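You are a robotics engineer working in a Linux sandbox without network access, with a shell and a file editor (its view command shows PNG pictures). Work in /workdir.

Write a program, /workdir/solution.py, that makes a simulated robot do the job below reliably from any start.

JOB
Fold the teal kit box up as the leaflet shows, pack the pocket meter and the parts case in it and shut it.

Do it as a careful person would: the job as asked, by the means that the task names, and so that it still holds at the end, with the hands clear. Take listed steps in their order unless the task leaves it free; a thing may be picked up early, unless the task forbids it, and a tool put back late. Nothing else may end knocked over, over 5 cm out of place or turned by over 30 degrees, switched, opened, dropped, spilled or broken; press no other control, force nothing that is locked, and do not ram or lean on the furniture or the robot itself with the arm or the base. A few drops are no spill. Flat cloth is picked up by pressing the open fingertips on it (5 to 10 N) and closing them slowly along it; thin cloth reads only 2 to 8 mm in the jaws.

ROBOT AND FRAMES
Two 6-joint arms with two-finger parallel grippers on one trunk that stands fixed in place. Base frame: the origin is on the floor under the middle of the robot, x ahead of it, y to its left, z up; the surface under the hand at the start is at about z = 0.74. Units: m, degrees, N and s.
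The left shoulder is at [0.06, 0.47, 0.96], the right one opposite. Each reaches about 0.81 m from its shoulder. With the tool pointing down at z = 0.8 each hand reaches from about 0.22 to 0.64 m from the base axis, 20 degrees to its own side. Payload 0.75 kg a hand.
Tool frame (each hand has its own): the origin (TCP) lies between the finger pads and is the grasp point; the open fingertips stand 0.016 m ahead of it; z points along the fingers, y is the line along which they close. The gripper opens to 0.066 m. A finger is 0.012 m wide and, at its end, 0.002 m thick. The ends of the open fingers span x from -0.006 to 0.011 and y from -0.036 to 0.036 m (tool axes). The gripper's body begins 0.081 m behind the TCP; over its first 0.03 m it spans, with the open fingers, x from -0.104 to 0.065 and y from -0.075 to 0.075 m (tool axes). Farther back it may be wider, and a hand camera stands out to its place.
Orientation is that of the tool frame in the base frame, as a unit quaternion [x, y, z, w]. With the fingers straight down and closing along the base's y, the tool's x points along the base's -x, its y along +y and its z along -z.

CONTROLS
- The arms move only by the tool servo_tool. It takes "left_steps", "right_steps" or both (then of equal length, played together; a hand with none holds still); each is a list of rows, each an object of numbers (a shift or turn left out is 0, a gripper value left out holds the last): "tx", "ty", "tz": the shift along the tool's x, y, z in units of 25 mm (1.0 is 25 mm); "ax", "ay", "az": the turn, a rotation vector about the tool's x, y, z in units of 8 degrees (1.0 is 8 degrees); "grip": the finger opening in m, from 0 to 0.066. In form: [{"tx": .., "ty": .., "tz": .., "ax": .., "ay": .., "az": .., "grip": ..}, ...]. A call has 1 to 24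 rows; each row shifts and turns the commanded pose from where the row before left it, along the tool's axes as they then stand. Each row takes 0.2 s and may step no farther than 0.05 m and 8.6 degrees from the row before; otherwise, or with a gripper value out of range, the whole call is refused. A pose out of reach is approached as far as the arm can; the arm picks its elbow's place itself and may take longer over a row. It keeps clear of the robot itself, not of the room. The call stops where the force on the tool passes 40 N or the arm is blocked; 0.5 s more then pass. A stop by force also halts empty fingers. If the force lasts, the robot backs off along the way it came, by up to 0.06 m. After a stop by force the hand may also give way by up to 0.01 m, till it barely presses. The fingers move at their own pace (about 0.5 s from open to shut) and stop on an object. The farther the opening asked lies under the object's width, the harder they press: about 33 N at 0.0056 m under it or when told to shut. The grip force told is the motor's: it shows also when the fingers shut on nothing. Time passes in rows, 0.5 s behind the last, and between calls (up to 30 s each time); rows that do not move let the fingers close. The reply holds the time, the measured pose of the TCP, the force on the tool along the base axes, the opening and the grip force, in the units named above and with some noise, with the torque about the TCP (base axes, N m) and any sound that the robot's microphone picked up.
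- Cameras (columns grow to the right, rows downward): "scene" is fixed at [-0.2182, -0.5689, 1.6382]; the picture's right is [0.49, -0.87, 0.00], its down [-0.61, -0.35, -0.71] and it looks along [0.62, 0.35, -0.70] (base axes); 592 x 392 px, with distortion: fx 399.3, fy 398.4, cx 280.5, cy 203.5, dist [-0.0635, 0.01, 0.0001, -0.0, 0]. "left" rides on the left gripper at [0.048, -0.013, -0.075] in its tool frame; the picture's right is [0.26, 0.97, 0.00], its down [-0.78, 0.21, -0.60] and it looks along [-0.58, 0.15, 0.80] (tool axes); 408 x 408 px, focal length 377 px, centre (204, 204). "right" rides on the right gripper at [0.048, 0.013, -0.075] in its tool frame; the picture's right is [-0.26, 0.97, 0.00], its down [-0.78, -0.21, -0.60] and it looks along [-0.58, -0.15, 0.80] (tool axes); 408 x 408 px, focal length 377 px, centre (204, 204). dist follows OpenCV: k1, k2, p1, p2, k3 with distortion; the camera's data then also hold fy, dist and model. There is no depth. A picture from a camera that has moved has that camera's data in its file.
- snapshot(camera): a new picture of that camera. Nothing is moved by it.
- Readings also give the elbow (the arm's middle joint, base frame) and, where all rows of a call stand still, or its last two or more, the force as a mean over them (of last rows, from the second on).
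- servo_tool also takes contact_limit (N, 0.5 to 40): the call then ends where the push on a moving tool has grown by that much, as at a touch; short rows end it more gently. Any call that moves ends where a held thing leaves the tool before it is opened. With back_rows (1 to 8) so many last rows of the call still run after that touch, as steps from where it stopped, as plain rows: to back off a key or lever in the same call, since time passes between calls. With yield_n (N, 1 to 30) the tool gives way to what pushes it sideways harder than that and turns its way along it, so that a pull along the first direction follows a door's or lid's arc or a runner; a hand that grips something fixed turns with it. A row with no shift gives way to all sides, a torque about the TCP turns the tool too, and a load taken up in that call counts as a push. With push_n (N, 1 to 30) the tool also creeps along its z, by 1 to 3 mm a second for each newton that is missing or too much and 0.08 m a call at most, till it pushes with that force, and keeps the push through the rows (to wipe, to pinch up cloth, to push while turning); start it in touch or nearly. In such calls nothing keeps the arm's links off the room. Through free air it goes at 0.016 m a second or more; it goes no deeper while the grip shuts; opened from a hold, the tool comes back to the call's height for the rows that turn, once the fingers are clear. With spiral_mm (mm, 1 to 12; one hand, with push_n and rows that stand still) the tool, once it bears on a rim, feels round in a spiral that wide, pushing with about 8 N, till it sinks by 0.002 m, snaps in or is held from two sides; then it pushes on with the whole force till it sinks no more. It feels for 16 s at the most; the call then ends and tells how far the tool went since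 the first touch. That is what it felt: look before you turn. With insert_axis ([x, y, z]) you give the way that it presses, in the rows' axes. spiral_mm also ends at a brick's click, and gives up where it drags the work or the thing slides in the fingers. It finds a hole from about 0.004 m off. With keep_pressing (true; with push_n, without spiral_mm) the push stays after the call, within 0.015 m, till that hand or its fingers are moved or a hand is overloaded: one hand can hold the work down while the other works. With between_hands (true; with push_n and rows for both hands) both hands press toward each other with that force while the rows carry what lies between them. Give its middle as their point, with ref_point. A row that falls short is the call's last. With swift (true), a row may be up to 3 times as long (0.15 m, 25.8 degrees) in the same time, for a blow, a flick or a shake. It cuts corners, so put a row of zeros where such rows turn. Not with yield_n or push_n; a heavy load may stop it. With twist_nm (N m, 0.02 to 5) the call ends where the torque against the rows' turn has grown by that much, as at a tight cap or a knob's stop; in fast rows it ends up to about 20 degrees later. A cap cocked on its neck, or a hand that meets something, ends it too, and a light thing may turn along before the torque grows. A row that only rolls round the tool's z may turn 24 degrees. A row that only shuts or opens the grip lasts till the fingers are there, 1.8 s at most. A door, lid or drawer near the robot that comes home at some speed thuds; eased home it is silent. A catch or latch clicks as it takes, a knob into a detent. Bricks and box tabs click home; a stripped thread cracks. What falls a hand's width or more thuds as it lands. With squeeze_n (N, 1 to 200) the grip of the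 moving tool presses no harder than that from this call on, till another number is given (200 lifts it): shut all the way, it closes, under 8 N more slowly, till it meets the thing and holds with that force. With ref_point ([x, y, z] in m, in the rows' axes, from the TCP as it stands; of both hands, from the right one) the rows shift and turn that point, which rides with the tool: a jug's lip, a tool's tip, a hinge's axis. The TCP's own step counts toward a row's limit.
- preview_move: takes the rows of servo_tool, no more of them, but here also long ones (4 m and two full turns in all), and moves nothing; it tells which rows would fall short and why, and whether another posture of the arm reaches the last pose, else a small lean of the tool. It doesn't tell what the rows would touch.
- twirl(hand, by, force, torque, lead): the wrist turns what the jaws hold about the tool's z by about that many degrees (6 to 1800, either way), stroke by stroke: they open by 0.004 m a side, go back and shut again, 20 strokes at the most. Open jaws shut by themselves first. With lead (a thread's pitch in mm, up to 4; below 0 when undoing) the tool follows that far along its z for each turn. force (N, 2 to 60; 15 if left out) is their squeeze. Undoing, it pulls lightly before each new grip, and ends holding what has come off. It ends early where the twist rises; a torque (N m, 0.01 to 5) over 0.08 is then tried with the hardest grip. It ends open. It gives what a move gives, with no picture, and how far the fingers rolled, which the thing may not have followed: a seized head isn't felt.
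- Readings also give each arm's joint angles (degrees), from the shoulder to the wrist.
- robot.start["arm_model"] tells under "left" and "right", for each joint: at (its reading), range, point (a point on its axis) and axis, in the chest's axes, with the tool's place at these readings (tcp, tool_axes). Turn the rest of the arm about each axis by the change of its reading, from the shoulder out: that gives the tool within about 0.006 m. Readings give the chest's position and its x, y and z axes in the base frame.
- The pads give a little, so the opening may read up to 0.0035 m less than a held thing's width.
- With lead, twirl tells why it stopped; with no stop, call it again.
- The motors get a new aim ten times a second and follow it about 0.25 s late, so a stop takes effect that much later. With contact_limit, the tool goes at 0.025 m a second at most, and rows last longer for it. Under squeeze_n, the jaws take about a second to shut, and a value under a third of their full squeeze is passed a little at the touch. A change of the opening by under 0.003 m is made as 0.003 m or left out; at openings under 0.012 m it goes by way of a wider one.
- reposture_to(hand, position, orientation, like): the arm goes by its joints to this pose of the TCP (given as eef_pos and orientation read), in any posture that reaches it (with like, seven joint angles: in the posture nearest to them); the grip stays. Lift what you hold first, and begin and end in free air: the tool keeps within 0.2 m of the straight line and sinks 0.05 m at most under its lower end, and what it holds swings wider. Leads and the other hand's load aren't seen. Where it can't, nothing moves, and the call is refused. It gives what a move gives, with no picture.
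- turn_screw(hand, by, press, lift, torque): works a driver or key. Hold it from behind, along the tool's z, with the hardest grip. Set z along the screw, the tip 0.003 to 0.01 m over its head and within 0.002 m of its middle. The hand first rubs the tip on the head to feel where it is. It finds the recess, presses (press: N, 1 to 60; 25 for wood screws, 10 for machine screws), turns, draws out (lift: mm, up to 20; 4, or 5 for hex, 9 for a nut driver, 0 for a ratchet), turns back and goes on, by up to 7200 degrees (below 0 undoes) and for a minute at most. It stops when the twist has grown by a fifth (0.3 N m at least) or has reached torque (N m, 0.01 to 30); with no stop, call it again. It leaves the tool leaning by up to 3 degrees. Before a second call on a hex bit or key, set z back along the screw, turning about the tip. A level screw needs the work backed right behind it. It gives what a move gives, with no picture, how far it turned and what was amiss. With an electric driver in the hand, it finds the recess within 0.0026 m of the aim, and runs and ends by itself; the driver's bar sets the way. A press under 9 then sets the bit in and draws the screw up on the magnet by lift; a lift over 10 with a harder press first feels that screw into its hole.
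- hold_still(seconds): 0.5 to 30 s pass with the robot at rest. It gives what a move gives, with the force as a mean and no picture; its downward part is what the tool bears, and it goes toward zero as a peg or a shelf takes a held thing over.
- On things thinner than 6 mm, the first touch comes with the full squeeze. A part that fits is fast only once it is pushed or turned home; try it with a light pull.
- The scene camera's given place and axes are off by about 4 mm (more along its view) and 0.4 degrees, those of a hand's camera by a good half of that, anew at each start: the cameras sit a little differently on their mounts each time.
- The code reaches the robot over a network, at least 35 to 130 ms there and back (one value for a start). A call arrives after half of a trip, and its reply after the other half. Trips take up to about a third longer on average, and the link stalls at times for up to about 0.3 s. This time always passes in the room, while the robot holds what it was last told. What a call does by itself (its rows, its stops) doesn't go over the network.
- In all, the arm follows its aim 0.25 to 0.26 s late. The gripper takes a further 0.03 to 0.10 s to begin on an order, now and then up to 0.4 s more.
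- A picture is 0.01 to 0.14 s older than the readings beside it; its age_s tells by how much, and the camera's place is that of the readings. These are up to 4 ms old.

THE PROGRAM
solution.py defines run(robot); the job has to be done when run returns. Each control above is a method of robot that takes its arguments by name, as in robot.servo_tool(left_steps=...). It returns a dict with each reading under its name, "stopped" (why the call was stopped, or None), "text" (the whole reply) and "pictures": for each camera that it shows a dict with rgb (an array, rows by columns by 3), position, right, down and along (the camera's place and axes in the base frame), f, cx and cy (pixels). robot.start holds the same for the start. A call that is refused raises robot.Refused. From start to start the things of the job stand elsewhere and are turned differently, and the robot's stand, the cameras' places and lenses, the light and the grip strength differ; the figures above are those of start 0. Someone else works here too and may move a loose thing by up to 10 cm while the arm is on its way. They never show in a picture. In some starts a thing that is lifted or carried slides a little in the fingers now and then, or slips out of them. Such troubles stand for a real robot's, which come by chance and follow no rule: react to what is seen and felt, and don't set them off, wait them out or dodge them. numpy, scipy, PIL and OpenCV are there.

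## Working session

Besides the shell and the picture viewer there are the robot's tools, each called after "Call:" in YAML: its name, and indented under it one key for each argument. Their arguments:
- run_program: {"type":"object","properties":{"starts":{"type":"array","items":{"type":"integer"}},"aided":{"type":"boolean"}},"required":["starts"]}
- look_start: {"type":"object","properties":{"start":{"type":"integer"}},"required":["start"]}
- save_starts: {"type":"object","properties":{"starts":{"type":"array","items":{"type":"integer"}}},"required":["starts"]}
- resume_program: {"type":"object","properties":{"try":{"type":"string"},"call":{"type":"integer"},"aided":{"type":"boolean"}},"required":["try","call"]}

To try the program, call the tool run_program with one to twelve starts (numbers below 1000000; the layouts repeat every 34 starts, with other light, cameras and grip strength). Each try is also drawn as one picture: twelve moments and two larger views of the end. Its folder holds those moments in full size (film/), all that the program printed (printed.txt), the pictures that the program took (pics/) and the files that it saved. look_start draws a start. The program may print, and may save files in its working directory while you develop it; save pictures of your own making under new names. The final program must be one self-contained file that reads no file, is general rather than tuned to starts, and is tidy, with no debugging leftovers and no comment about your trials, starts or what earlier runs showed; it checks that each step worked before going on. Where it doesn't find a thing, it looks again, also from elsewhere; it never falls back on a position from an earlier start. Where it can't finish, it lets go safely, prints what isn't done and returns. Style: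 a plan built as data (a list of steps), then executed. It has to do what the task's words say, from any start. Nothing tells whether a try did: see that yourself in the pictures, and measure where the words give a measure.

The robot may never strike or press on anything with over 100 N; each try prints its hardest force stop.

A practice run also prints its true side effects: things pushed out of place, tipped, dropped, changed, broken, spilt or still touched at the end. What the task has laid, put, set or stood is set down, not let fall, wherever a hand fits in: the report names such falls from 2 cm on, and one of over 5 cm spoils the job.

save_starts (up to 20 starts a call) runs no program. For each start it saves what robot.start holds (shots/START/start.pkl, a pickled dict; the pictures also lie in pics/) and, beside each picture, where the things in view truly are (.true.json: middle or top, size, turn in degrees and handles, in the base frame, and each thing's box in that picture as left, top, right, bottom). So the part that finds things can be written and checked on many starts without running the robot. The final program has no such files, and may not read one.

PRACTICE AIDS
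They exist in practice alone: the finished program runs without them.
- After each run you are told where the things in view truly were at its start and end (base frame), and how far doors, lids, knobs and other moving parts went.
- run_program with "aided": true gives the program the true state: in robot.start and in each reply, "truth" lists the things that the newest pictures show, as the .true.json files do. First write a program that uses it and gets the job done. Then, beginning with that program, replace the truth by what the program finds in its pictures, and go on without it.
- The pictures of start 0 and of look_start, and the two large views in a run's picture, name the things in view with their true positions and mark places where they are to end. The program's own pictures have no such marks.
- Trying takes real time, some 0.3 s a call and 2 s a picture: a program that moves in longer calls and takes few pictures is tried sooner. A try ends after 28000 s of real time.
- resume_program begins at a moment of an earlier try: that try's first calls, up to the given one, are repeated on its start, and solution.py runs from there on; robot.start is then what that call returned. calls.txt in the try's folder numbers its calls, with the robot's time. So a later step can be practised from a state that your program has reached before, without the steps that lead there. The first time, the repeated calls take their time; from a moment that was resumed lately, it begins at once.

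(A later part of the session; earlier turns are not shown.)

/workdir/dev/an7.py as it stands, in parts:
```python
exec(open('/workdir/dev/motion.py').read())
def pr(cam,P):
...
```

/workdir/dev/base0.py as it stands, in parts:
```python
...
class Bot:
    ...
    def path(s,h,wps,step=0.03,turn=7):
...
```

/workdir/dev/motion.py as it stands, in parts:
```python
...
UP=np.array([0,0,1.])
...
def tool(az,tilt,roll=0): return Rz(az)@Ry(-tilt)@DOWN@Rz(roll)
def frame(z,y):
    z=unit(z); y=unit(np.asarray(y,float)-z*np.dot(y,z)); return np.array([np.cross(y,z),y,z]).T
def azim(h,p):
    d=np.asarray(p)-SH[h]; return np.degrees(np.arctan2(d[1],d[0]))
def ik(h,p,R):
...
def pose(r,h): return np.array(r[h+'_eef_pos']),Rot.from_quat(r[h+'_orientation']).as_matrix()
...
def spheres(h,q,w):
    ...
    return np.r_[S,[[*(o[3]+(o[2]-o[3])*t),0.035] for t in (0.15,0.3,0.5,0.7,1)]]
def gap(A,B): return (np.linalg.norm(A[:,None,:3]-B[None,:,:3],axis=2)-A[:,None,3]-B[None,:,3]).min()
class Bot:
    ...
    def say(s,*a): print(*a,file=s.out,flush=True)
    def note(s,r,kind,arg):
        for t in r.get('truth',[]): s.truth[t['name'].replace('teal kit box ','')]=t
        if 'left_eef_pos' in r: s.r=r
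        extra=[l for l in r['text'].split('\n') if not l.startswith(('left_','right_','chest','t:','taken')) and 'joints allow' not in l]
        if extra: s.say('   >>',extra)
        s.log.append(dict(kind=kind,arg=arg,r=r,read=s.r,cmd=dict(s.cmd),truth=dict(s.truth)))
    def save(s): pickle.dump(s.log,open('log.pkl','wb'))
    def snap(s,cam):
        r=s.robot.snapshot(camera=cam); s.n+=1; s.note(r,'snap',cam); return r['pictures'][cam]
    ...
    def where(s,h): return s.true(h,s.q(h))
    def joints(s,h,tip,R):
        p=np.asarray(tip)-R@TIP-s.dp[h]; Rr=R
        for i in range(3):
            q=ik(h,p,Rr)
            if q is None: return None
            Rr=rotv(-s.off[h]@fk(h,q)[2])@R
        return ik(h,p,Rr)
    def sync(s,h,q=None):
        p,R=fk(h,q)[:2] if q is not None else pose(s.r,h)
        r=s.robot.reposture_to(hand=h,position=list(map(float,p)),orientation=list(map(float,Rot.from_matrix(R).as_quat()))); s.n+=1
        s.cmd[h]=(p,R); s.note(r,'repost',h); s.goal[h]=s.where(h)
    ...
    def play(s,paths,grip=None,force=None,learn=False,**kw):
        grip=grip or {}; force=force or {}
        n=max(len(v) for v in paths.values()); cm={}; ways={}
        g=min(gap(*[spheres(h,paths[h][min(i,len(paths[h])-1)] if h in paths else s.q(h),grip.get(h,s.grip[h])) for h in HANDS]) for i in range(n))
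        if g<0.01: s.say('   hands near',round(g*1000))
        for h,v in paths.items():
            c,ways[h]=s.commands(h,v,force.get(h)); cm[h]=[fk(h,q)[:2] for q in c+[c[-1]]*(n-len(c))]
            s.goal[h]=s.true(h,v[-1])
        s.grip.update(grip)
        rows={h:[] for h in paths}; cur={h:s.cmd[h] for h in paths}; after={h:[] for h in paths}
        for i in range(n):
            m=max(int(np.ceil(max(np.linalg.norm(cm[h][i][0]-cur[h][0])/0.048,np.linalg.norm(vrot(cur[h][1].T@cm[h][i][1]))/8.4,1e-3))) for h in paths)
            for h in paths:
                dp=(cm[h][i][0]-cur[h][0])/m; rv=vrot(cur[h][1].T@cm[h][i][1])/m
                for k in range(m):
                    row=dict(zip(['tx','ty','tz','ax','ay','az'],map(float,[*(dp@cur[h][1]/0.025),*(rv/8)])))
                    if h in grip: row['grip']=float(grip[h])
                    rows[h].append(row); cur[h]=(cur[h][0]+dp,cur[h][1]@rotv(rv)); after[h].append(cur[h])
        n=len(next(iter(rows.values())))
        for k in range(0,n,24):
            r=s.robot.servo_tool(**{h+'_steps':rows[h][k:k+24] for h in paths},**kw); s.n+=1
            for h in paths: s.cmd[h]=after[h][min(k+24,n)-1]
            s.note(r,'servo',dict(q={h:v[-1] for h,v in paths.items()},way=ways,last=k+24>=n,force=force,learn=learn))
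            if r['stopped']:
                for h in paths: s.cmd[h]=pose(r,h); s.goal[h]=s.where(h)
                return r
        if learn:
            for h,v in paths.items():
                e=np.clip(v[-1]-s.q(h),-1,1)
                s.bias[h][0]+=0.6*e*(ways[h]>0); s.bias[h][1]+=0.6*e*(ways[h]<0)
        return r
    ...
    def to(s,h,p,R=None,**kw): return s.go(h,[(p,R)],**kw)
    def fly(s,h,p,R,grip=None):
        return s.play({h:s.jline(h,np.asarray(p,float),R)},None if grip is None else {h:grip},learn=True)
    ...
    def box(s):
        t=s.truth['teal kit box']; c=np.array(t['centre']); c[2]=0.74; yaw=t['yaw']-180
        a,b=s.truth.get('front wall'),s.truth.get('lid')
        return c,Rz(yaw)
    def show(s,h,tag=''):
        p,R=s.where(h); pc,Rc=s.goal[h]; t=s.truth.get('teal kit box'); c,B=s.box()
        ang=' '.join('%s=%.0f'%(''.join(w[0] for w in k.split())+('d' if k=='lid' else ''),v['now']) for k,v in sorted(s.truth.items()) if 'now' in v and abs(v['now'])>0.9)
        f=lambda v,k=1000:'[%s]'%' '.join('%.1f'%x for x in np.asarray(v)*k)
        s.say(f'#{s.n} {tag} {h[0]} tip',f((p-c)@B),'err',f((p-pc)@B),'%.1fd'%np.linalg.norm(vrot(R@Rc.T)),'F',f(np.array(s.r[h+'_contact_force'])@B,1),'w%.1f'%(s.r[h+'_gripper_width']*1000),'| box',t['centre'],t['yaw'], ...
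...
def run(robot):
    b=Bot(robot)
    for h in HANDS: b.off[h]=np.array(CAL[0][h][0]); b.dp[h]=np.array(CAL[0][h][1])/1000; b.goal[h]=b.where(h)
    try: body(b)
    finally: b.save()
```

```bash
cd /workdir; ./o
```

```text
== /workdir/runs/008_start0
0 0 0 0.75 x 0.24 [0.1901 0.1311 0.8276 0.018 ] left hand would fall short: row 16, 17, 18, 19, 20, 21, 22, 23, 24 (row 16: the arm would meet the robot's body; short by 0.006 m and 0.0 degrees; no clear posture reaches the last pose from here)
0 0 0 0.8 x 0.192 [0.1987 0.1095 0.8269 0.009 ] left hand would fall short: row 20, 21, 22, 23, 24 (row 20: the arm would meet the robot's body; short by 0.011 m and 0.0 degrees; no clear posture reaches the last pose from here)
0 90 0 0.75 x 0.252 [0.1927 0.127  0.8442 0.02  ] [("the arm would meet the robot's body", '0.006')]
0 90 0 0.8 x 0.228 [0.1868 0.1514 0.8266 0.009 ] [("the arm would meet the robot's body", '0.01')]
0 -90 0 0.75 x 0.252 [0.1927 0.127  0.8441 0.02  ] [("the arm would meet the robot's body", '0.006')]
0 -90 0 0.8 x 0.228 [0.1874 0.1414 0.8262 0.009 ] [("the arm would meet the robot's body", '0.01')]
0 -45 0 0.75 x 0.228 [0.1804 0.1691 0.829  0.018 ] [("the arm would meet the robot's body", '0.013')]
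0 -45 0 0.8 x 0.228 [0.1909 0.1275 0.8259 0.009 ] [("the arm would meet the robot's body", '0.004')]
25 0 0 0.75 x 0.264 [0.1854 0.1338 0.7993 0.018 ] [("the arm would meet the robot's body", '0.01')]
25 0 0 0.8 x 0.216 [0.1792 0.1907 0.8323 0.011 ] [("the arm would meet the robot's body", '0.013')]
45 0 0 0.75 x 0.312 [0.2169 0.1517 0.8386 0.033 ] [("the arm would meet the robot's body", '0.012')]
45 0 0 0.8 x 0.276 [0.185  0.136  0.8199 0.018 ] [("the arm would meet the robot's body", '0.008')]
25 0 90 0.75 x 0.288 [0.1938 0.1302 0.8104 0.02  ] [("the arm would meet the robot's body", '0.003')]
25 0 90 0.8 x 0.276 [0.2086 0.1672 0.833  0.013 ] [("the arm would meet the robot's body", '0.006')]
40 0 90 0.75 x 0.3 [0.1931 0.1323 0.7843 0.02  ] [("the arm would meet the robot's body", '0.009')]
40 0 90 0.8 x 0.288 [0.1803 0.1643 0.8332 0.02  ] [("the arm would meet the robot's body", '0.011')]
30 -90 0 0.75 x 0.252 [0.1931 0.2064 0.8292 0.02  ] [("the arm would meet the robot's body", '0.003')]
30 -90 0 0.8 x 0.228 [0.1847 0.183  0.8329 0.011 ] [("the arm would meet the robot's body", '0.012')]
30 -90 90 0.75 x 0.42 [0.3355 0.2032 0.8429 0.028 ] [('joint 6 at its end (1 is at the shoulder)', '0.043')]
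30 -90 90 0.8 x 0.348 [0.2635 0.2032 0.8929 0.028 ] [('joint 6 at its end (1 is at the shoulder)', '0.012')]
30 -60 0 0.75 x 0.264 [0.1828 0.1708 0.8268 0.02  ] [("the arm would meet the robot's body", '0.012')]
30 -60 0 0.8 x 0.252 [0.1972 0.1576 0.8314 0.011 ] [("the arm can't take that pose from this posture", '0.011')]
-15 0 0 0.75 x 0.204 [0.1763 0.1299 0.8378 0.018 ] [("the arm would meet the robot's body", '0.014')]
-15 0 0 0.8 x 0.192 [0.1885 0.108  0.8279 0.009 ] [("the arm would meet the robot's body", '0.003')]
-15 0 90 0.75 x 0.216 [0.1876 0.1321 0.8175 0.013 ] [("the arm would meet the robot's body", '0.012')]
-15 0 90 0.8 x 0.216 [0.1813 0.1502 0.806  0.007 ] [("the arm would meet the robot's body", '0.009')]
```

```bash
cd /workdir; python3 - <<'EOF'
s=open('dev/motion.py').read()
s=s.replace("        if g<0.01: s.say('   hands near',round(g*1000))\n","""        if g<0.01: s.say('   hands near',round(g*1000))
        g=min(plate(spheres(h,q,grip.get(h,s.grip[h]))) for h,v in paths.items() for q in v)
        if g<0.01: s.say('   plate near',round(g*1000))
""")
s=s.replace("def gap(A,B)","def plate(S): return (np.hypot(np.maximum(S[:,0]-0.18,0),np.maximum(S[:,2]-0.835,0))-S[:,3]).min()\ndef gap(A,B)")
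s=s.replace("""            if r['stopped']:
                for h in paths: s.cmd[h]=pose(r,h); s.goal[h]=s.where(h)
                return r""","""            if r['stopped'] or 'out of reach' in r['text']:
                s.save(); raise SystemExit""")
s=s.replace("    try: body(b)\n    finally: b.save()","""    if os.path.exists('/workdir/dev/resume.pkl'):
        st=pickle.load(open('/workdir/dev/resume.pkl','rb'))
        if abs(st['t']-b.r['t'])<0.5 and b.r['t']>0: b.cmd=st['cmd']; b.n=st['n']; b.bias=st['bias']; b.grip=st['grip']; b.goal=st['goal']; b.truth={**st['truth'],**b.truth}
    try: body(b)
    except SystemExit: pass
    finally: b.save()""")
s=s.replace("truth=dict(s.truth)))","truth=dict(s.truth),n=s.n,goal=dict(s.goal),bias={h:v.copy() for h,v in s.bias.items()},grip=dict(s.grip),t=s.r['t']))")
open('dev/motion.py','w').write(s)
EOF
cat > res <<'EOF'
#!/usr/bin/env python3
import sys,pickle,glob
d=glob.glob(f'/workdir/runs/{sys.argv[1]}*')[0]
log=pickle.load(open(d+'/log.pkl','rb'))
e=[e for e in log if e['n']==int(sys.argv[2])][-1]
pickle.dump({k:v for k,v in e.items() if k not in('r','read')},open('/workdir/dev/resume.pkl','wb')); print(d,e['t'],e['kind'])
EOF
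chmod +x res
cat > dev/exp.py <<'EOF'
def body(b):
    for h,p in (('left',[0.28,0.15,0.95]),('right',[0.32,-0.22,0.95])):
        b.sync(h,ik(h,np.array(p),tool(azim(h,p),0)))
    b.snap('left'); b.snap('right')
    c,B=b.box(); W=lambda x,y,z:c+B@np.array([x,y,z])/1000
    X,Y=B[:,0],B[:,1]
    Rr=tool(70,35,-60)
    b.fly('right',W(20,-65,25),Rr,grip=0); b.to('right',W(20,-65,3),force=[0,0,-6],step=0.005); b.show('right','hold')
    c,B=b.box()
    Rl=frame(-UP*np.cos(0.2)+X*np.sin(0.2)-Y*0.1,X); w=0.04; o=Rl[:,1]*w/2
    b.say(b.joints('left',W(-145,40,0),Rl))
    b.fly('left',W(-145,40,25)+o,Rl,grip=w); b.to('left',W(-145,40,0)+o,step=0.005,force=[0,0,-2]); b.show('left','down')
    b.to('left',W(-137,40,0)+o,step=0.003,force=[0,0,-1]); b.show('left','in')
    b.to('left',W(-131,40,0)+o,step=0.003,force=[0,0,-1]); b.show('left','in')
    def arc(a,r): return W(-86.5-r*np.cos(np.radians(a)),40,1.5+r*np.sin(np.radians(a)))+o
    for a in (3,6,10,15,20,30):
        b.to('left',arc(a,45),step=0.003); b.show('left','arc %d'%a)
    b.snap('scene')
    b.to('left',arc(30,62),step=0.005); b.show('left','release')
    b.to('left',W(-145,40,2)+o,step=0.005); b.show('left','release')
EOF
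cat dev/motion.py dev/exp.py > solution.py
```

```text
(no output)
```

Call:
run_program:
  starts: [0]
  aided: true

```text
start 0: the program ran to its end; ended at 25 s after 19 calls; force stops 0; side effects: kit box is still touched; picture: runs/009_start0/film.png
truly, at the start (base frame, m): teal kit box middle [0.414, -0.004, 0.742], turned 169.0 degrees; pocket meter middle [0.435, 0.295, 0.748], turned 27.0 degrees; teal kit box inside top [0.413, -0.005, 0.743], turned 169.0 degrees; parts case middle [0.573, -0.283, 0.748], turned -154.0 degrees; teal kit box right front ear middle [0.326, 0.128, 0.742], turned to 0.0 degrees (shut 90.0, open 0.0); teal kit box wall top middle [0.44, 0.133, 0.742], turned to 0.0 degrees (shut 90.0, open 0.0); teal kit box inner wall middle [0.445, 0.16, 0.742], turned to 0.0 degrees (shut 90.0, open 0.0); teal kit box front wall middle [0.434, 0.106, 0.742], turned to 0.0 degrees (shut 90.0, open 0.0); teal kit box right side middle [0.304, 0.017, 0.742], turned to -0.0 degrees (shut 90.0, open 0.0); teal kit box left front ear middle [0.544, 0.086, 0.742], turned to 0.0 degrees (shut 90.0, open 0.0); teal kit box right back ear middle [0.284, -0.092, 0.742], turned to -0.0 degrees (shut 90.0, open 0.0); teal kit box left side middle [0.523, -0.025, 0.742], turned to -0.0 degrees (shut 90.0, open 0.0); parts holder middle [0.58, -0.86, 0.75], turned -90.0 degrees; teal kit box back wall middle [0.393, -0.113, 0.742], turned to -0.1 degrees (shut 90.0, open 0.0); orange pulley middle [0.351, 0.475, 0.762], turned 180.0 degrees; box leaflet middle [0.68, 0.042, 0.873], turned -101.0 degrees
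truly, at the end (base frame, m): teal kit box middle [0.419, 0.001, 0.741], turned 169.0 degrees; pocket meter middle [0.435, 0.295, 0.748], turned 27.0 degrees; teal kit box inside top [0.418, -0.001, 0.743], turned 169.0 degrees; parts case middle [0.573, -0.283, 0.748], turned -154.0 degrees; teal kit box back wall middle [0.397, -0.108, 0.741], turned to 0.1 degrees (shut 90.0, open 0.0); teal kit box right side middle [0.31, 0.022, 0.742], turned to 0.4 degrees (shut 90.0, open 0.0); teal kit box right front ear middle [0.331, 0.133, 0.742], turned to 0.0 degrees (shut 90.0, open 0.0); teal kit box left back ear middle [0.506, -0.129, 0.742], turned to 0.1 degrees (shut 90.0, open 0.0); teal kit box left side middle [0.528, -0.02, 0.742], turned to 0.1 degrees (shut 90.0, open 0.0); teal kit box right back ear middle [0.289, -0.086, 0.742], turned to 0.1 degrees (shut 90.0, open 0.0); teal kit box lid middle [0.377, -0.212, 0.742], turned to -0.0 degrees (shut 90.0, open 0.0); teal kit box front wall middle [0.44, 0.11, 0.742], turned to 0.0 degrees (shut 90.0, open 0.0); teal kit box left lid wing middle [0.476, -0.235, 0.742], turned to 0.0 degrees (shut 90.0, open 0.0); teal kit box wall top middle [0.446, 0.138, 0.742], turned to 0.0 degrees (shut 90.0, open 0.0); teal kit box inner wall middle [0.451, 0.165, 0.742], turned to -0.0 degrees (shut 90.0, open 0.0); teal kit box right lid wing middle [0.277, -0.196, 0.742], turned to -0.0 degrees (shut 90.0, open 0.0)
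truly, parts that move: teal kit box right front ear turns from 90 (shut) to 0 (open) degrees: 0 at the start, 0 to 0 on the way, 0 at the end; teal kit box wall top turns from 90 (shut) to 0 (open) degrees: 0 at the start, 0 to 0 on the way, 0 at the end; teal kit box inner wall turns from 90 (shut) to 0 (open) degrees: 0 at the start, 0 to 0 on the way, -0 at the end; teal kit box front wall turns from 90 (shut) to 0 (open) degrees: 0 at the start, 0 to 0 on the way, 0 at the end; teal kit box right side turns from 90 (shut) to 0 (open) degrees: -0 at the start, -0 to 0.4 on the way, 0.4 at the end; teal kit box left front ear turns from 90 (shut) to 0 (open) degrees: 0 at the start, 0 to 0 on the way, 0 at the end; teal kit box right back ear turns from 90 (shut) to 0 (open) degrees: -0 at the start, -0 to 0.1 on the way, 0.1 at the end; teal kit box left side turns from 90 (shut) to 0 (open) degrees: -0 at the start, -0 to 0.1 on the way, 0.1 at the end
```

```bash
cd /workdir; ./o
```

```text
== /workdir/runs/009_start0
#6 hold r tip [18.4 -69.5 4.0] err [-0.2 -1.2 1.0] 0.6d F [-8.5 -11.8 15.4] w0.0 | box [0.416, -0.001, 0.741] 169.0 0 
[-64.7574  34.4193 104.0066  13.9898  30.4119  22.4464]
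#8 down l tip [-127.7 41.5 5.5] err [-1.5 2.2 1.6] 0.8d F [-8.2 10.7 15.9] w40.6 | box [0.417, 0.0, 0.741] 169.0 0 
#9 in l tip [-121.8 38.9 5.5] err [-3.6 -0.3 1.6] 0.4d F [-15.0 14.2 10.9] w40.6 | box [0.417, 0.0, 0.741] 169.0 0 
#10 in l tip [-116.6 37.4 5.4] err [-4.4 -1.8 1.4] 0.4d F [-16.4 13.4 11.7] w40.6 | box [0.417, 0.0, 0.741] 169.0 0 
#11 arc 3 l tip [-116.5 36.7 6.0] err [-3.1 -1.3 -1.8] 0.3d F [8.1 -11.5 -9.6] w40.2 | box [0.418, 0.001, 0.741] 169.0 0 
#12 arc 6 l tip [-113.1 38.2 11.0] err [0.2 0.2 0.9] 0.3d F [0.1 -1.1 -7.1] w40.2 | box [0.418, 0.001, 0.741] 169.0 0 
#13 arc 10 l tip [-112.6 37.5 14.4] err [0.2 -0.5 1.1] 0.1d F [-1.6 1.6 -8.6] w40.2 | box [0.418, 0.001, 0.741] 169.0 0 
#14 arc 15 l tip [-111.0 37.4 17.9] err [1.0 -0.7 0.8] 0.3d F [-2.9 1.9 -9.7] w40.2 | box [0.418, 0.001, 0.741] 169.0 0 
#15 arc 20 l tip [-111.3 36.6 21.9] err [0.5 -1.2 1.1] 0.2d F [-1.0 1.8 -9.5] w40.2 | box [0.419, 0.001, 0.741] 169.0 0 
#16 arc 30 l tip [-107.9 37.3 28.5] err [0.5 -0.6 0.6] 0.3d F [-2.7 1.5 -9.3] w40.2 | box [0.419, 0.001, 0.741] 169.0 0 
#18 release l tip [-122.2 38.1 37.1] err [1.0 0.2 0.7] 0.2d F [9.1 -9.0 -7.8] w40.2 | box [0.419, 0.001, 0.741] 169.0 0 
#19 release l tip [-127.8 37.3 5.8] err [0.1 -0.6 -0.1] 0.3d F [2.4 -3.2 7.8] w40.2 | box [0.419, 0.001, 0.741] 169.0 0 
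```

```bash
cd /workdir && ls && cat dev/motion.py && cat dev/exp.py && cat o res
```

```text
dev
o
pics
res
runs
shots
solution.py
start0
view
import numpy as np, os, sys, time, pickle
import cv2
from scipy.spatial.transform import Rotation as Rot
np.set_printoptions(precision=4, suppress=True, linewidth=200)
HANDS=('left','right')
SH={'left':np.array([0.06,0.47,0.96]),'right':np.array([0.06,-0.47,0.96])}
TIP=np.array([0.003,0,0.016])
UP=np.array([0,0,1.])
def unit(v):
    v=np.asarray(v,float); return v/np.linalg.norm(v)
def Rx(d):
    c,s=np.cos(np.radians(d)),np.sin(np.radians(d)); return np.array([[1,0,0],[0,c,-s],[0,s,c]])
def Ry(d):
    c,s=np.cos(np.radians(d)),np.sin(np.radians(d)); return np.array([[c,0,s],[0,1,0],[-s,0,c]])
def Rz(d):
    c,s=np.cos(np.radians(d)),np.sin(np.radians(d)); return np.array([[c,-s,0],[s,c,0],[0,0,1]])
def rotv(v): return Rot.from_rotvec(np.radians(v)).as_matrix()
def vrot(R): return np.degrees(Rot.from_matrix(R).as_rotvec())
def rot(axis,deg): return rotv(unit(axis)*deg)
DOWN=np.diag([-1.,1,-1])
def tool(az,tilt,roll=0): return Rz(az)@Ry(-tilt)@DOWN@Rz(roll)
def frame(z,y):
    z=unit(z); y=unit(np.asarray(y,float)-z*np.dot(y,z)); return np.array([np.cross(y,z),y,z]).T
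def azim(h,p):
    d=np.asarray(p)-SH[h]; return np.degrees(np.arctan2(d[1],d[0]))
def ik(h,p,R):
    w=p-0.2*R[:,2]-SH[h]
    az=np.degrees(np.arctan2(w[1],w[0])); r=np.hypot(w[0],w[1]); d=np.linalg.norm(w)
    a,b=0.30594,0.3
    c=(d*d-a*a-b*b)/(2*a*b)
    if abs(c)>1: return None
    e=np.degrees(np.arccos(c))
    q2=np.degrees(np.arctan2(r,w[2])-np.arctan2(b*np.sin(np.radians(e)),a+b*c))-11.31; q4=e+11.31
    F=Rz(az)@Ry(q2+q4-90); z=F.T@R[:,2]
    q6=np.degrees(np.arccos(np.clip(z[0],-1,1))); q5=np.degrees(np.arctan2(z[1],-z[2]))
    y=(F@Rx(q5)@Ry(q6)).T@R[:,1]
    return np.array([az,q2,q4,q5,q6,np.degrees(np.arctan2(y[2],y[1]))])
def fk(h,q):
    A=Rz(q[0]); el=SH[h]+A@Ry(q[1])@np.array([0.06,0,0.3]); F=A@Ry(q[1]+q[2]-90); w=el+F[:,0]*0.3
    G=F@Rx(q[3])@Ry(q[4]); T=G@Rx(q[5])
    return w+0.2*G[:,0],np.array([-T[:,2],T[:,1],T[:,0]]).T,np.array([UP,A[:,1],A[:,1],F[:,0],G[:,1],G[:,0]]),np.array([SH[h],SH[h],el,w,w,w])
def pose(r,h): return np.array(r[h+'_eef_pos']),Rot.from_quat(r[h+'_orientation']).as_matrix()
def gravity(h,q):
    p,R,ax,o=fk(h,q)
    masses=[(0.54,o[2],2),(1.0,(o[2]+o[3])/2,3),(1.0,0.6*o[3]+0.4*p-0.006*R[:,0],6)]
    g=np.zeros(6)
    for m,c,n in masses: g[:n]+=m*(np.cross(c-o[:n],-UP)*ax[:n]).sum(1)
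    return g
SAG=np.array([0,-1.5,-0.95,-9.6,-4.3,-46]); FR0=np.array([0.18,0.53,0.55,0.17,0.31,0.24]); FR1=np.array([0,0.75,0,4.7,0,0])
KP=np.array([1.5,4.6,4.0,0.3,0.65,0.2])
def spheres(h,q,w):
    p,R,ax,o=fk(h,q); S=[]
    for s in (-1,1):
        S+=[(0.003,s*(w/2+0.001),0.012,0.004),(0.003,s*(w/2+0.002),0.002,0.007)]
        for z,hw,t in ((-0.012,0.006,0.005),(-0.028,0.009,0.007),(-0.045,0.012,0.009),(-0.06,0.016,0.011)):
            S+=[(0.004+k*hw,s*(w/2+t),z,t+0.002) for k in (-1,1)]
    S+=[(x,y,-0.097,0.02) for x in (-0.016,0.016) for y in (-0.057,-0.028,0,0.028,0.057)]
    S+=[(0.048,-0.013 if h=='left' else 0.013,-0.08,0.018),(-0.083,-0.008,-0.108,0.028),(-0.083,0.008,-0.108,0.028),(-0.05,0,-0.118,0.02)]
    S+=[(0,0,z,0.033) for z in (-0.13,-0.165,-0.2)]
    S=np.array(S); S[:,:3]=p+S[:,:3]@R.T
    return np.r_[S,[[*(o[3]+(o[2]-o[3])*t),0.035] for t in (0.15,0.3,0.5,0.7,1)]]
def plate(S): return (np.hypot(np.maximum(S[:,0]-0.18,0),np.maximum(S[:,2]-0.835,0))-S[:,3]).min()
def gap(A,B): return (np.linalg.norm(A[:,None,:3]-B[None,:,:3],axis=2)-A[:,None,3]-B[None,:,3]).min()
class Bot:
    def __init__(s,robot):
        s.robot=robot; s.r=robot.start; s.log=[]; s.truth={}; s.n=0
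        s.cmd={h:pose(s.r,h) for h in HANDS}
        s.off={h:np.zeros(6) for h in HANDS}; s.dp={h:np.zeros(3) for h in HANDS}
        s.goal={h:s.where(h) for h in HANDS}
        s.bias={h:np.zeros((2,6)) for h in HANDS}
        s.grip={h:s.r[h+'_gripper_width'] for h in HANDS}
        s.out=open('out.txt','w'); s.note(s.r,'start',None)
    def say(s,*a): print(*a,file=s.out,flush=True)
    def note(s,r,kind,arg):
        for t in r.get('truth',[]): s.truth[t['name'].replace('teal kit box ','')]=t
        if 'left_eef_pos' in r: s.r=r
        extra=[l for l in r['text'].split('\n') if not l.startswith(('left_','right_','chest','t:','taken')) and 'joints allow' not in l]
        if extra: s.say('   >>',extra)
        s.log.append(dict(kind=kind,arg=arg,r=r,read=s.r,cmd=dict(s.cmd),truth=dict(s.truth),n=s.n,goal=dict(s.goal),bias={h:v.copy() for h,v in s.bias.items()},grip=dict(s.grip),t=s.r['t']))
    def save(s): pickle.dump(s.log,open('log.pkl','wb'))
    def snap(s,cam):
        r=s.robot.snapshot(camera=cam); s.n+=1; s.note(r,'snap',cam); return r['pictures'][cam]
    def q(s,h): return ik(h,*pose(s.r,h))
    def true(s,h,q):
        p,R,ax,_=fk(h,q); R=rotv(s.off[h]@ax)@R
        return p+s.dp[h]+R@TIP,R
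    def where(s,h): return s.true(h,s.q(h))
    def joints(s,h,tip,R):
        p=np.asarray(tip)-R@TIP-s.dp[h]; Rr=R
        for i in range(3):
            q=ik(h,p,Rr)
            if q is None: return None
            Rr=rotv(-s.off[h]@fk(h,q)[2])@R
        return ik(h,p,Rr)
    def sync(s,h,q=None):
        p,R=fk(h,q)[:2] if q is not None else pose(s.r,h)
        r=s.robot.reposture_to(hand=h,position=list(map(float,p)),orientation=list(map(float,Rot.from_matrix(R).as_quat()))); s.n+=1
        s.cmd[h]=(p,R); s.note(r,'repost',h); s.goal[h]=s.where(h)
    def line(s,h,wps,step=0.02,turn=5):
        p0,R0=s.goal[h]; out=[]
        for p1,R1 in wps:
            p1=np.asarray(p1,float); R1=R0 if R1 is None else R1; rv=vrot(R0.T@R1)
            n=int(max(1,np.ceil(np.linalg.norm(p1-p0)/step-1e-6),np.ceil(np.linalg.norm(rv)/turn-1e-6)))
            out+=[s.joints(h,p0+(p1-p0)*i/n,R0@rotv(rv*i/n)) for i in range(1,n+1)]
            p0,R0=p1,R1
        assert all(q is not None for q in out),'unreachable'
        return out
    def jline(s,h,tip,R):
        q0=s.q(h); q1=s.joints(h,tip,R); assert q1 is not None,'unreachable'
        n=int(max(1,np.ceil(np.max(abs(q1-q0)/[3,3,4,6,5,7]))))
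        return [q0+(q1-q0)*i/n for i in range(1,n+1)]
    def commands(s,h,qs,force):
        at=s.q(h); out=[]; way=np.zeros(6); run=np.zeros(6)
        for i,q in enumerate(qs):
            d=q-at; new=np.sign(d)*(abs(d)>0.04)
            run=np.where(new*way<0,0,run)+abs(d)*abs(new); way=new
            at=np.where(way!=0,q,at); g=gravity(h,q)
            c=q+SAG*g+way*(FR0+FR1*abs(g))+np.where(way>0,s.bias[h][0],np.where(way<0,s.bias[h][1],s.bias[h].mean(0)))
            if force is not None:
                p,R,ax,o=fk(h,q); f=np.asarray(force,float); f=f if f.ndim==1 else f[i]
                c=c+np.cross(ax,p+R@TIP-o)@f/KP
            out.append(c)
        return out,way*(run>0.5)
    def play(s,paths,grip=None,force=None,learn=False,**kw):
        grip=grip or {}; force=force or {}
        n=max(len(v) for v in paths.values()); cm={}; ways={}
        g=min(gap(*[spheres(h,paths[h][min(i,len(paths[h])-1)] if h in paths else s.q(h),grip.get(h,s.grip[h])) for h in HANDS]) for i in range(n))
        if g<0.01: s.say('   hands near',round(g*1000))
        g=min(plate(spheres(h,q,grip.get(h,s.grip[h]))) for h,v in paths.items() for q in v)
        if g<0.01: s.say('   plate near',round(g*1000))
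        for h,v in paths.items():
            c,ways[h]=s.commands(h,v,force.get(h)); cm[h]=[fk(h,q)[:2] for q in c+[c[-1]]*(n-len(c))]
            s.goal[h]=s.true(h,v[-1])
        s.grip.update(grip)
        rows={h:[] for h in paths}; cur={h:s.cmd[h] for h in paths}; after={h:[] for h in paths}
        for i in range(n):
            m=max(int(np.ceil(max(np.linalg.norm(cm[h][i][0]-cur[h][0])/0.048,np.linalg.norm(vrot(cur[h][1].T@cm[h][i][1]))/8.4,1e-3))) for h in paths)
            for h in paths:
                dp=(cm[h][i][0]-cur[h][0])/m; rv=vrot(cur[h][1].T@cm[h][i][1])/m
                for k in range(m):
                    row=dict(zip(['tx','ty','tz','ax','ay','az'],map(float,[*(dp@cur[h][1]/0.025),*(rv/8)])))
                    if h in grip: row['grip']=float(grip[h])
                    rows[h].append(row); cur[h]=(cur[h][0]+dp,cur[h][1]@rotv(rv)); after[h].append(cur[h])
        n=len(next(iter(rows.values())))
        for k in range(0,n,24):
            r=s.robot.servo_tool(**{h+'_steps':rows[h][k:k+24] for h in paths},**kw); s.n+=1
            for h in paths: s.cmd[h]=after[h][min(k+24,n)-1]
            s.note(r,'servo',dict(q={h:v[-1] for h,v in paths.items()},way=ways,last=k+24>=n,force=force,learn=learn))
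            if r['stopped'] or 'out of reach' in r['text']:
                s.save(); raise SystemExit
        if learn:
            for h,v in paths.items():
                e=np.clip(v[-1]-s.q(h),-1,1)
                s.bias[h][0]+=0.6*e*(ways[h]>0); s.bias[h][1]+=0.6*e*(ways[h]<0)
        return r
    def go(s,h,wps,grip=None,force=None,step=0.02,turn=5,**kw):
        return s.play({h:s.line(h,wps,step,turn)},None if grip is None else {h:grip},{h:force},**kw)
    def to(s,h,p,R=None,**kw): return s.go(h,[(p,R)],**kw)
    def fly(s,h,p,R,grip=None):
        return s.play({h:s.jline(h,np.asarray(p,float),R)},None if grip is None else {h:grip},learn=True)
    def settle(s,h,tol=0.001):
        for i in range(3):
            if np.linalg.norm(s.where(h)[0]-s.goal[h][0])<tol: break
            s.play({h:[s.joints(h,*s.goal[h])]*1},learn=True)
    def box(s):
        t=s.truth['teal kit box']; c=np.array(t['centre']); c[2]=0.74; yaw=t['yaw']-180
        a,b=s.truth.get('front wall'),s.truth.get('lid')
        return c,Rz(yaw)
    def show(s,h,tag=''):
        p,R=s.where(h); pc,Rc=s.goal[h]; t=s.truth.get('teal kit box'); c,B=s.box()
        ang=' '.join('%s=%.0f'%(''.join(w[0] for w in k.split())+('d' if k=='lid' else ''),v['now']) for k,v in sorted(s.truth.items()) if 'now' in v and abs(v['now'])>0.9)
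        f=lambda v,k=1000:'[%s]'%' '.join('%.1f'%x for x in np.asarray(v)*k)
        s.say(f'#{s.n} {tag} {h[0]} tip',f((p-c)@B),'err',f((p-pc)@B),'%.1fd'%np.linalg.norm(vrot(R@Rc.T)),'F',f(np.array(s.r[h+'_contact_force'])@B,1),'w%.1f'%(s.r[h+'_gripper_width']*1000),'| box',t['centre'],t['yaw'],t['tilt'],ang)
CAL={0:dict(left=([0.708,-0.04,-0.04,-2.909,0.148,4.926],[0,0,1]),right=([-0.6525,-0.43,-0.43,1.34,-0.475,1.58],[-2.5,4,1.3]))}
def run(robot):
    b=Bot(robot)
    for h in HANDS: b.off[h]=np.array(CAL[0][h][0]); b.dp[h]=np.array(CAL[0][h][1])/1000; b.goal[h]=b.where(h)
    if os.path.exists('/workdir/dev/resume.pkl'):
        st=pickle.load(open('/workdir/dev/resume.pkl','rb'))
        if abs(st['t']-b.r['t'])<0.5 and b.r['t']>0: b.cmd=st['cmd']; b.n=st['n']; b.bias=st['bias']; b.grip=st['grip']; b.goal=st['goal']; b.truth={**st['truth'],**b.truth}
    try: body(b)
    except SystemExit: pass
    finally: b.save()
def body(b):
    for h,p in (('left',[0.28,0.15,0.95]),('right',[0.32,-0.22,0.95])):
        b.sync(h,ik(h,np.array(p),tool(azim(h,p),0)))
    b.snap('left'); b.snap('right')
    c,B=b.box(); W=lambda x,y,z:c+B@np.array([x,y,z])/1000
    X,Y=B[:,0],B[:,1]
    Rr=tool(70,35,-60)
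    b.fly('right',W(20,-65,25),Rr,grip=0); b.to('right',W(20,-65,3),force=[0,0,-6],step=0.005); b.show('right','hold')
    c,B=b.box()
    Rl=frame(-UP*np.cos(0.2)+X*np.sin(0.2)-Y*0.1,X); w=0.04; o=Rl[:,1]*w/2
    b.say(b.joints('left',W(-145,40,0),Rl))
    b.fly('left',W(-145,40,25)+o,Rl,grip=w); b.to('left',W(-145,40,0)+o,step=0.005,force=[0,0,-2]); b.show('left','down')
    b.to('left',W(-137,40,0)+o,step=0.003,force=[0,0,-1]); b.show('left','in')
    b.to('left',W(-131,40,0)+o,step=0.003,force=[0,0,-1]); b.show('left','in')
    def arc(a,r): return W(-86.5-r*np.cos(np.radians(a)),40,1.5+r*np.sin(np.radians(a)))+o
    for a in (3,6,10,15,20,30):
        b.to('left',arc(a,45),step=0.003); b.show('left','arc %d'%a)
    b.snap('scene')
    b.to('left',arc(30,62),step=0.005); b.show('left','release')
    b.to('left',W(-145,40,2)+o,step=0.005); b.show('left','release')
#!/bin/bash
d=$(ls -d /workdir/runs/*_start* | sort | tail -1); n=$(basename $d | cut -d_ -f1)
for x in /workdir/runs/${n}_*; do echo "== $x"; cat $x/out.txt; done
#!/usr/bin/env python3
import sys,pickle,glob
d=glob.glob(f'/workdir/runs/{sys.argv[1]}*')[0]
log=pickle.load(open(d+'/log.pkl','rb'))
e=[e for e in log if e['n']==int(sys.argv[2])][-1]
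pickle.dump({k:v for k,v in e.items() if k not in('r','read')},open('/workdir/dev/resume.pkl','wb')); print(d,e['t'],e['kind'])
```

View /workdir/start0/pics/000_scene.png

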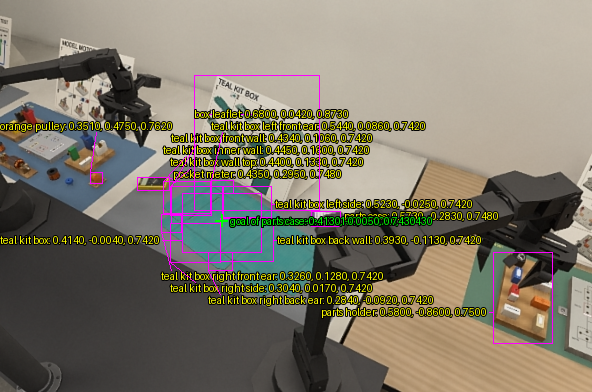

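```bash
cd /workdir && ls -lt view | head -30; ls runs/009_start0 runs/009_start0/film runs/009_start0/pics; cat runs/009_start0/out.txt; cat runs/009_start0/calls.txt
```

```text
total 4128
-rw-r--r-- 1 agent agent 2453214 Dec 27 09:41 a.png
-rw-r--r-- 1 agent agent 1769898 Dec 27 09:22 b.png
runs/009_start0:
calls.txt
film
film.png
log.pkl
out.txt
pics
printed.txt
solution.py

runs/009_start0/film:
00_0s.png
01_0s.png
02_9s.png
03_9s.png
04_14s.png
05_14s.png
06_20s.png
07_20s.png
08_22s.png
09_22s.png
10_25s.png
11_25s.png

runs/009_start0/pics:
000_left.json
000_left.png
000_right.json
000_right.png
000_scene.json
000_scene.png
003_left.json
003_left.png
004_right.json
004_right.png
020_scene.json
020_scene.png
#6 hold r tip [18.4 -69.5 4.0] err [-0.2 -1.2 1.0] 0.6d F [-8.5 -11.8 15.4] w0.0 | box [0.416, -0.001, 0.741] 169.0 0 
[-64.7574  34.4193 104.0066  13.9898  30.4119  22.4464]
#8 down l tip [-127.7 41.5 5.5] err [-1.5 2.2 1.6] 0.8d F [-8.2 10.7 15.9] w40.6 | box [0.417, 0.0, 0.741] 169.0 0 
#9 in l tip [-121.8 38.9 5.5] err [-3.6 -0.3 1.6] 0.4d F [-15.0 14.2 10.9] w40.6 | box [0.417, 0.0, 0.741] 169.0 0 
#10 in l tip [-116.6 37.4 5.4] err [-4.4 -1.8 1.4] 0.4d F [-16.4 13.4 11.7] w40.6 | box [0.417, 0.0, 0.741] 169.0 0 
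#11 arc 3 l tip [-116.5 36.7 6.0] err [-3.1 -1.3 -1.8] 0.3d F [8.1 -11.5 -9.6] w40.2 | box [0.418, 0.001, 0.741] 169.0 0 
#12 arc 6 l tip [-113.1 38.2 11.0] err [0.2 0.2 0.9] 0.3d F [0.1 -1.1 -7.1] w40.2 | box [0.418, 0.001, 0.741] 169.0 0 
#13 arc 10 l tip [-112.6 37.5 14.4] err [0.2 -0.5 1.1] 0.1d F [-1.6 1.6 -8.6] w40.2 | box [0.418, 0.001, 0.741] 169.0 0 
#14 arc 15 l tip [-111.0 37.4 17.9] err [1.0 -0.7 0.8] 0.3d F [-2.9 1.9 -9.7] w40.2 | box [0.418, 0.001, 0.741] 169.0 0 
#15 arc 20 l tip [-111.3 36.6 21.9] err [0.5 -1.2 1.1] 0.2d F [-1.0 1.8 -9.5] w40.2 | box [0.419, 0.001, 0.741] 169.0 0 
#16 arc 30 l tip [-107.9 37.3 28.5] err [0.5 -0.6 0.6] 0.3d F [-2.7 1.5 -9.3] w40.2 | box [0.419, 0.001, 0.741] 169.0 0 
#18 release l tip [-122.2 38.1 37.1] err [1.0 0.2 0.7] 0.2d F [9.1 -9.0 -7.8] w40.2 | box [0.419, 0.001, 0.741] 169.0 0 
#19 release l tip [-127.8 37.3 5.8] err [0.1 -0.6 -0.1] 0.3d F [2.4 -3.2 7.8] w40.2 | box [0.419, 0.001, 0.741] 169.0 0 
1 1.4 s reposture_to
2 3.8 s reposture_to
3 3.9 s snapshot
4 3.9 s snapshot
5 8.5 s servo_tool
6 10.1 s servo_tool
7 12.2 s servo_tool
8 14.0 s servo_tool
9 15.2 s servo_tool
10 16.1 s servo_tool
11 17.1 s servo_tool
12 17.9 s servo_tool
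13 18.8 s servo_tool
14 19.8 s servo_tool
15 20.7 s servo_tool
16 21.9 s servo_tool
17 21.9 s snapshot
18 23.3 s servo_tool
19 25.3 s servo_tool
```

```bash
cd /workdir && cat shots/0/pics/000_scene.true.json | head -c 5000
```

```text
{"time_s": 0.0, "things": [{"name": "teal kit box", "centre": [0.414, -0.004, 0.742], "size": [0.173, 0.173, 0.003], "yaw": 169.0, "tilt": 0, "foot_top_z": [0.74, 0.743], "box": [182, 193, 261, 252]}, {"name": "pocket meter", "centre": [0.435, 0.295, 0.748], "size": [0.052, 0.098, 0.017], "yaw": 27.0, "tilt": 0, "foot_top_z": [0.74, 0.757], "box": [137, 177, 169, 190]}, {"name": "teal kit box inside", "top": [0.413, -0.005, 0.743], "size": [0.146, 0.136], "yaw": 169.0}, {"name": "parts case", "centre": [0.573, -0.283, 0.748], "size": [0.051, 0.093, 0.017], "yaw": -154.0, "tilt": 0, "foot_top_z": [0.74, 0.757], "box": [311, 211, 340, 226]}, {"name": "teal kit box right front ear", "centre": [0.326, 0.128, 0.742], "handles": [[0.334, 0.149, 0.742]], "moves": "turns", "axis": [0.98, -0.19, 0.0], "pivot": [0.319, 0.099, 0.742], "now": 0.0, "shut_open": [90.0, 0.0], "box": [161, 214, 181, 232]}, {"name": "teal kit box wall top", "centre": [0.44, 0.133, 0.742], "moves": "turns", "axis": [0.98, -0.19, 0.0], "pivot": [0.439, 0.13, 0.742], "now": 0.0, "shut_open": [90.0, 0.0], "box": [170, 186, 211, 215]}, {"name": "teal kit box inner wall", "centre": [0.445, 0.16, 0.742], "handles": [[0.448, 0.176, 0.741]], "moves": "turns", "axis": [0.98, -0.19, 0.0], "pivot": [0.44, 0.136, 0.742], "now": 0.0, "shut_open": [90.0, 0.0], "box": [163, 181, 210, 213]}, {"name": "teal kit box front wall", "centre": [0.434, 0.106, 0.742], "moves": "turns", "axis": [0.98, -0.19, 0.0], "pivot": [0.43, 0.081, 0.742], "now": 0.0, "shut_open": [90.0, 0.0], "box": [171, 186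, 222, 223]}, {"name": "teal kit box right side", "centre": [0.304, 0.017, 0.742], "moves": "turns", "axis": [0.19, 0.98, 0.0], "pivot": [0.329, 0.013, 0.742], "now": -0.0, "shut_open": [90.0, 0.0], "box": [170, 223, 220, 262]}, {"name": "teal kit box left front ear", "centre": [0.544, 0.086, 0.742], "handles": [[0.538, 0.11, 0.742]], "moves": "turns", "axis": [0.98, -0.19, 0.0], "pivot": [0.539, 0.057, 0.742], "now": 0.0, "shut_open": [90.0, 0.0], "box": [211, 180, 233, 193]}, {"name": "teal kit box right back ear", "centre": [0.284, -0.092, 0.742], "handles": [[0.284, -0.113, 0.742]], "moves": "turns", "axis": [-0.98, 0.19, 0.0], "pivot": [0.288, -0.064, 0.742], "now": -0.0, "shut_open": [90.0, 0.0], "box": [208, 252, 232, 270]}, {"name": "teal kit box left side", "centre": [0.523, -0.025, 0.742], "moves": "turns", "axis": [-0.19, -0.98, 0.0], "pivot": [0.498, -0.02, 0.742], "now": -0.0, "shut_open": [90.0, 0.0], "box": [223, 186, 271, 217]}, {"name": "parts holder", "centre": [0.58, -0.86, 0.75], "size": [0.118, 0.236, 0.02], "yaw": -90.0, "tilt": 0, "foot_top_z": [0.74, 0.76], "box": [493, 252, 552, 343]}, {"name": "teal kit box back wall", "centre": [0.393, -0.113, 0.742], "moves": "turns", "axis": [-0.98, 0.19, 0.0], "pivot": [0.397, -0.089, 0.742], "now": -0.1, "shut_open": [90.0, 0.0], "box": [220, 218, 273, 261]}, {"name": "orange pulley", "centre": [0.351, 0.475, 0.762], "size": [0.034, 0.034, 0.016], "yaw": 180.0, "tilt": 90, "foot_top_z": [0.744, 0.78], "box": [90, 172, 102, 183]}, {"name": "box leaflet", "centre": [0.68, 0.042, 0.873], "size": [0.42, 0.193, 0.265], "yaw": -101.0, "tilt": 0, "foot_top_z": [0.74, 1.005], "box": [194, 75, 319, 210]}]}
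```

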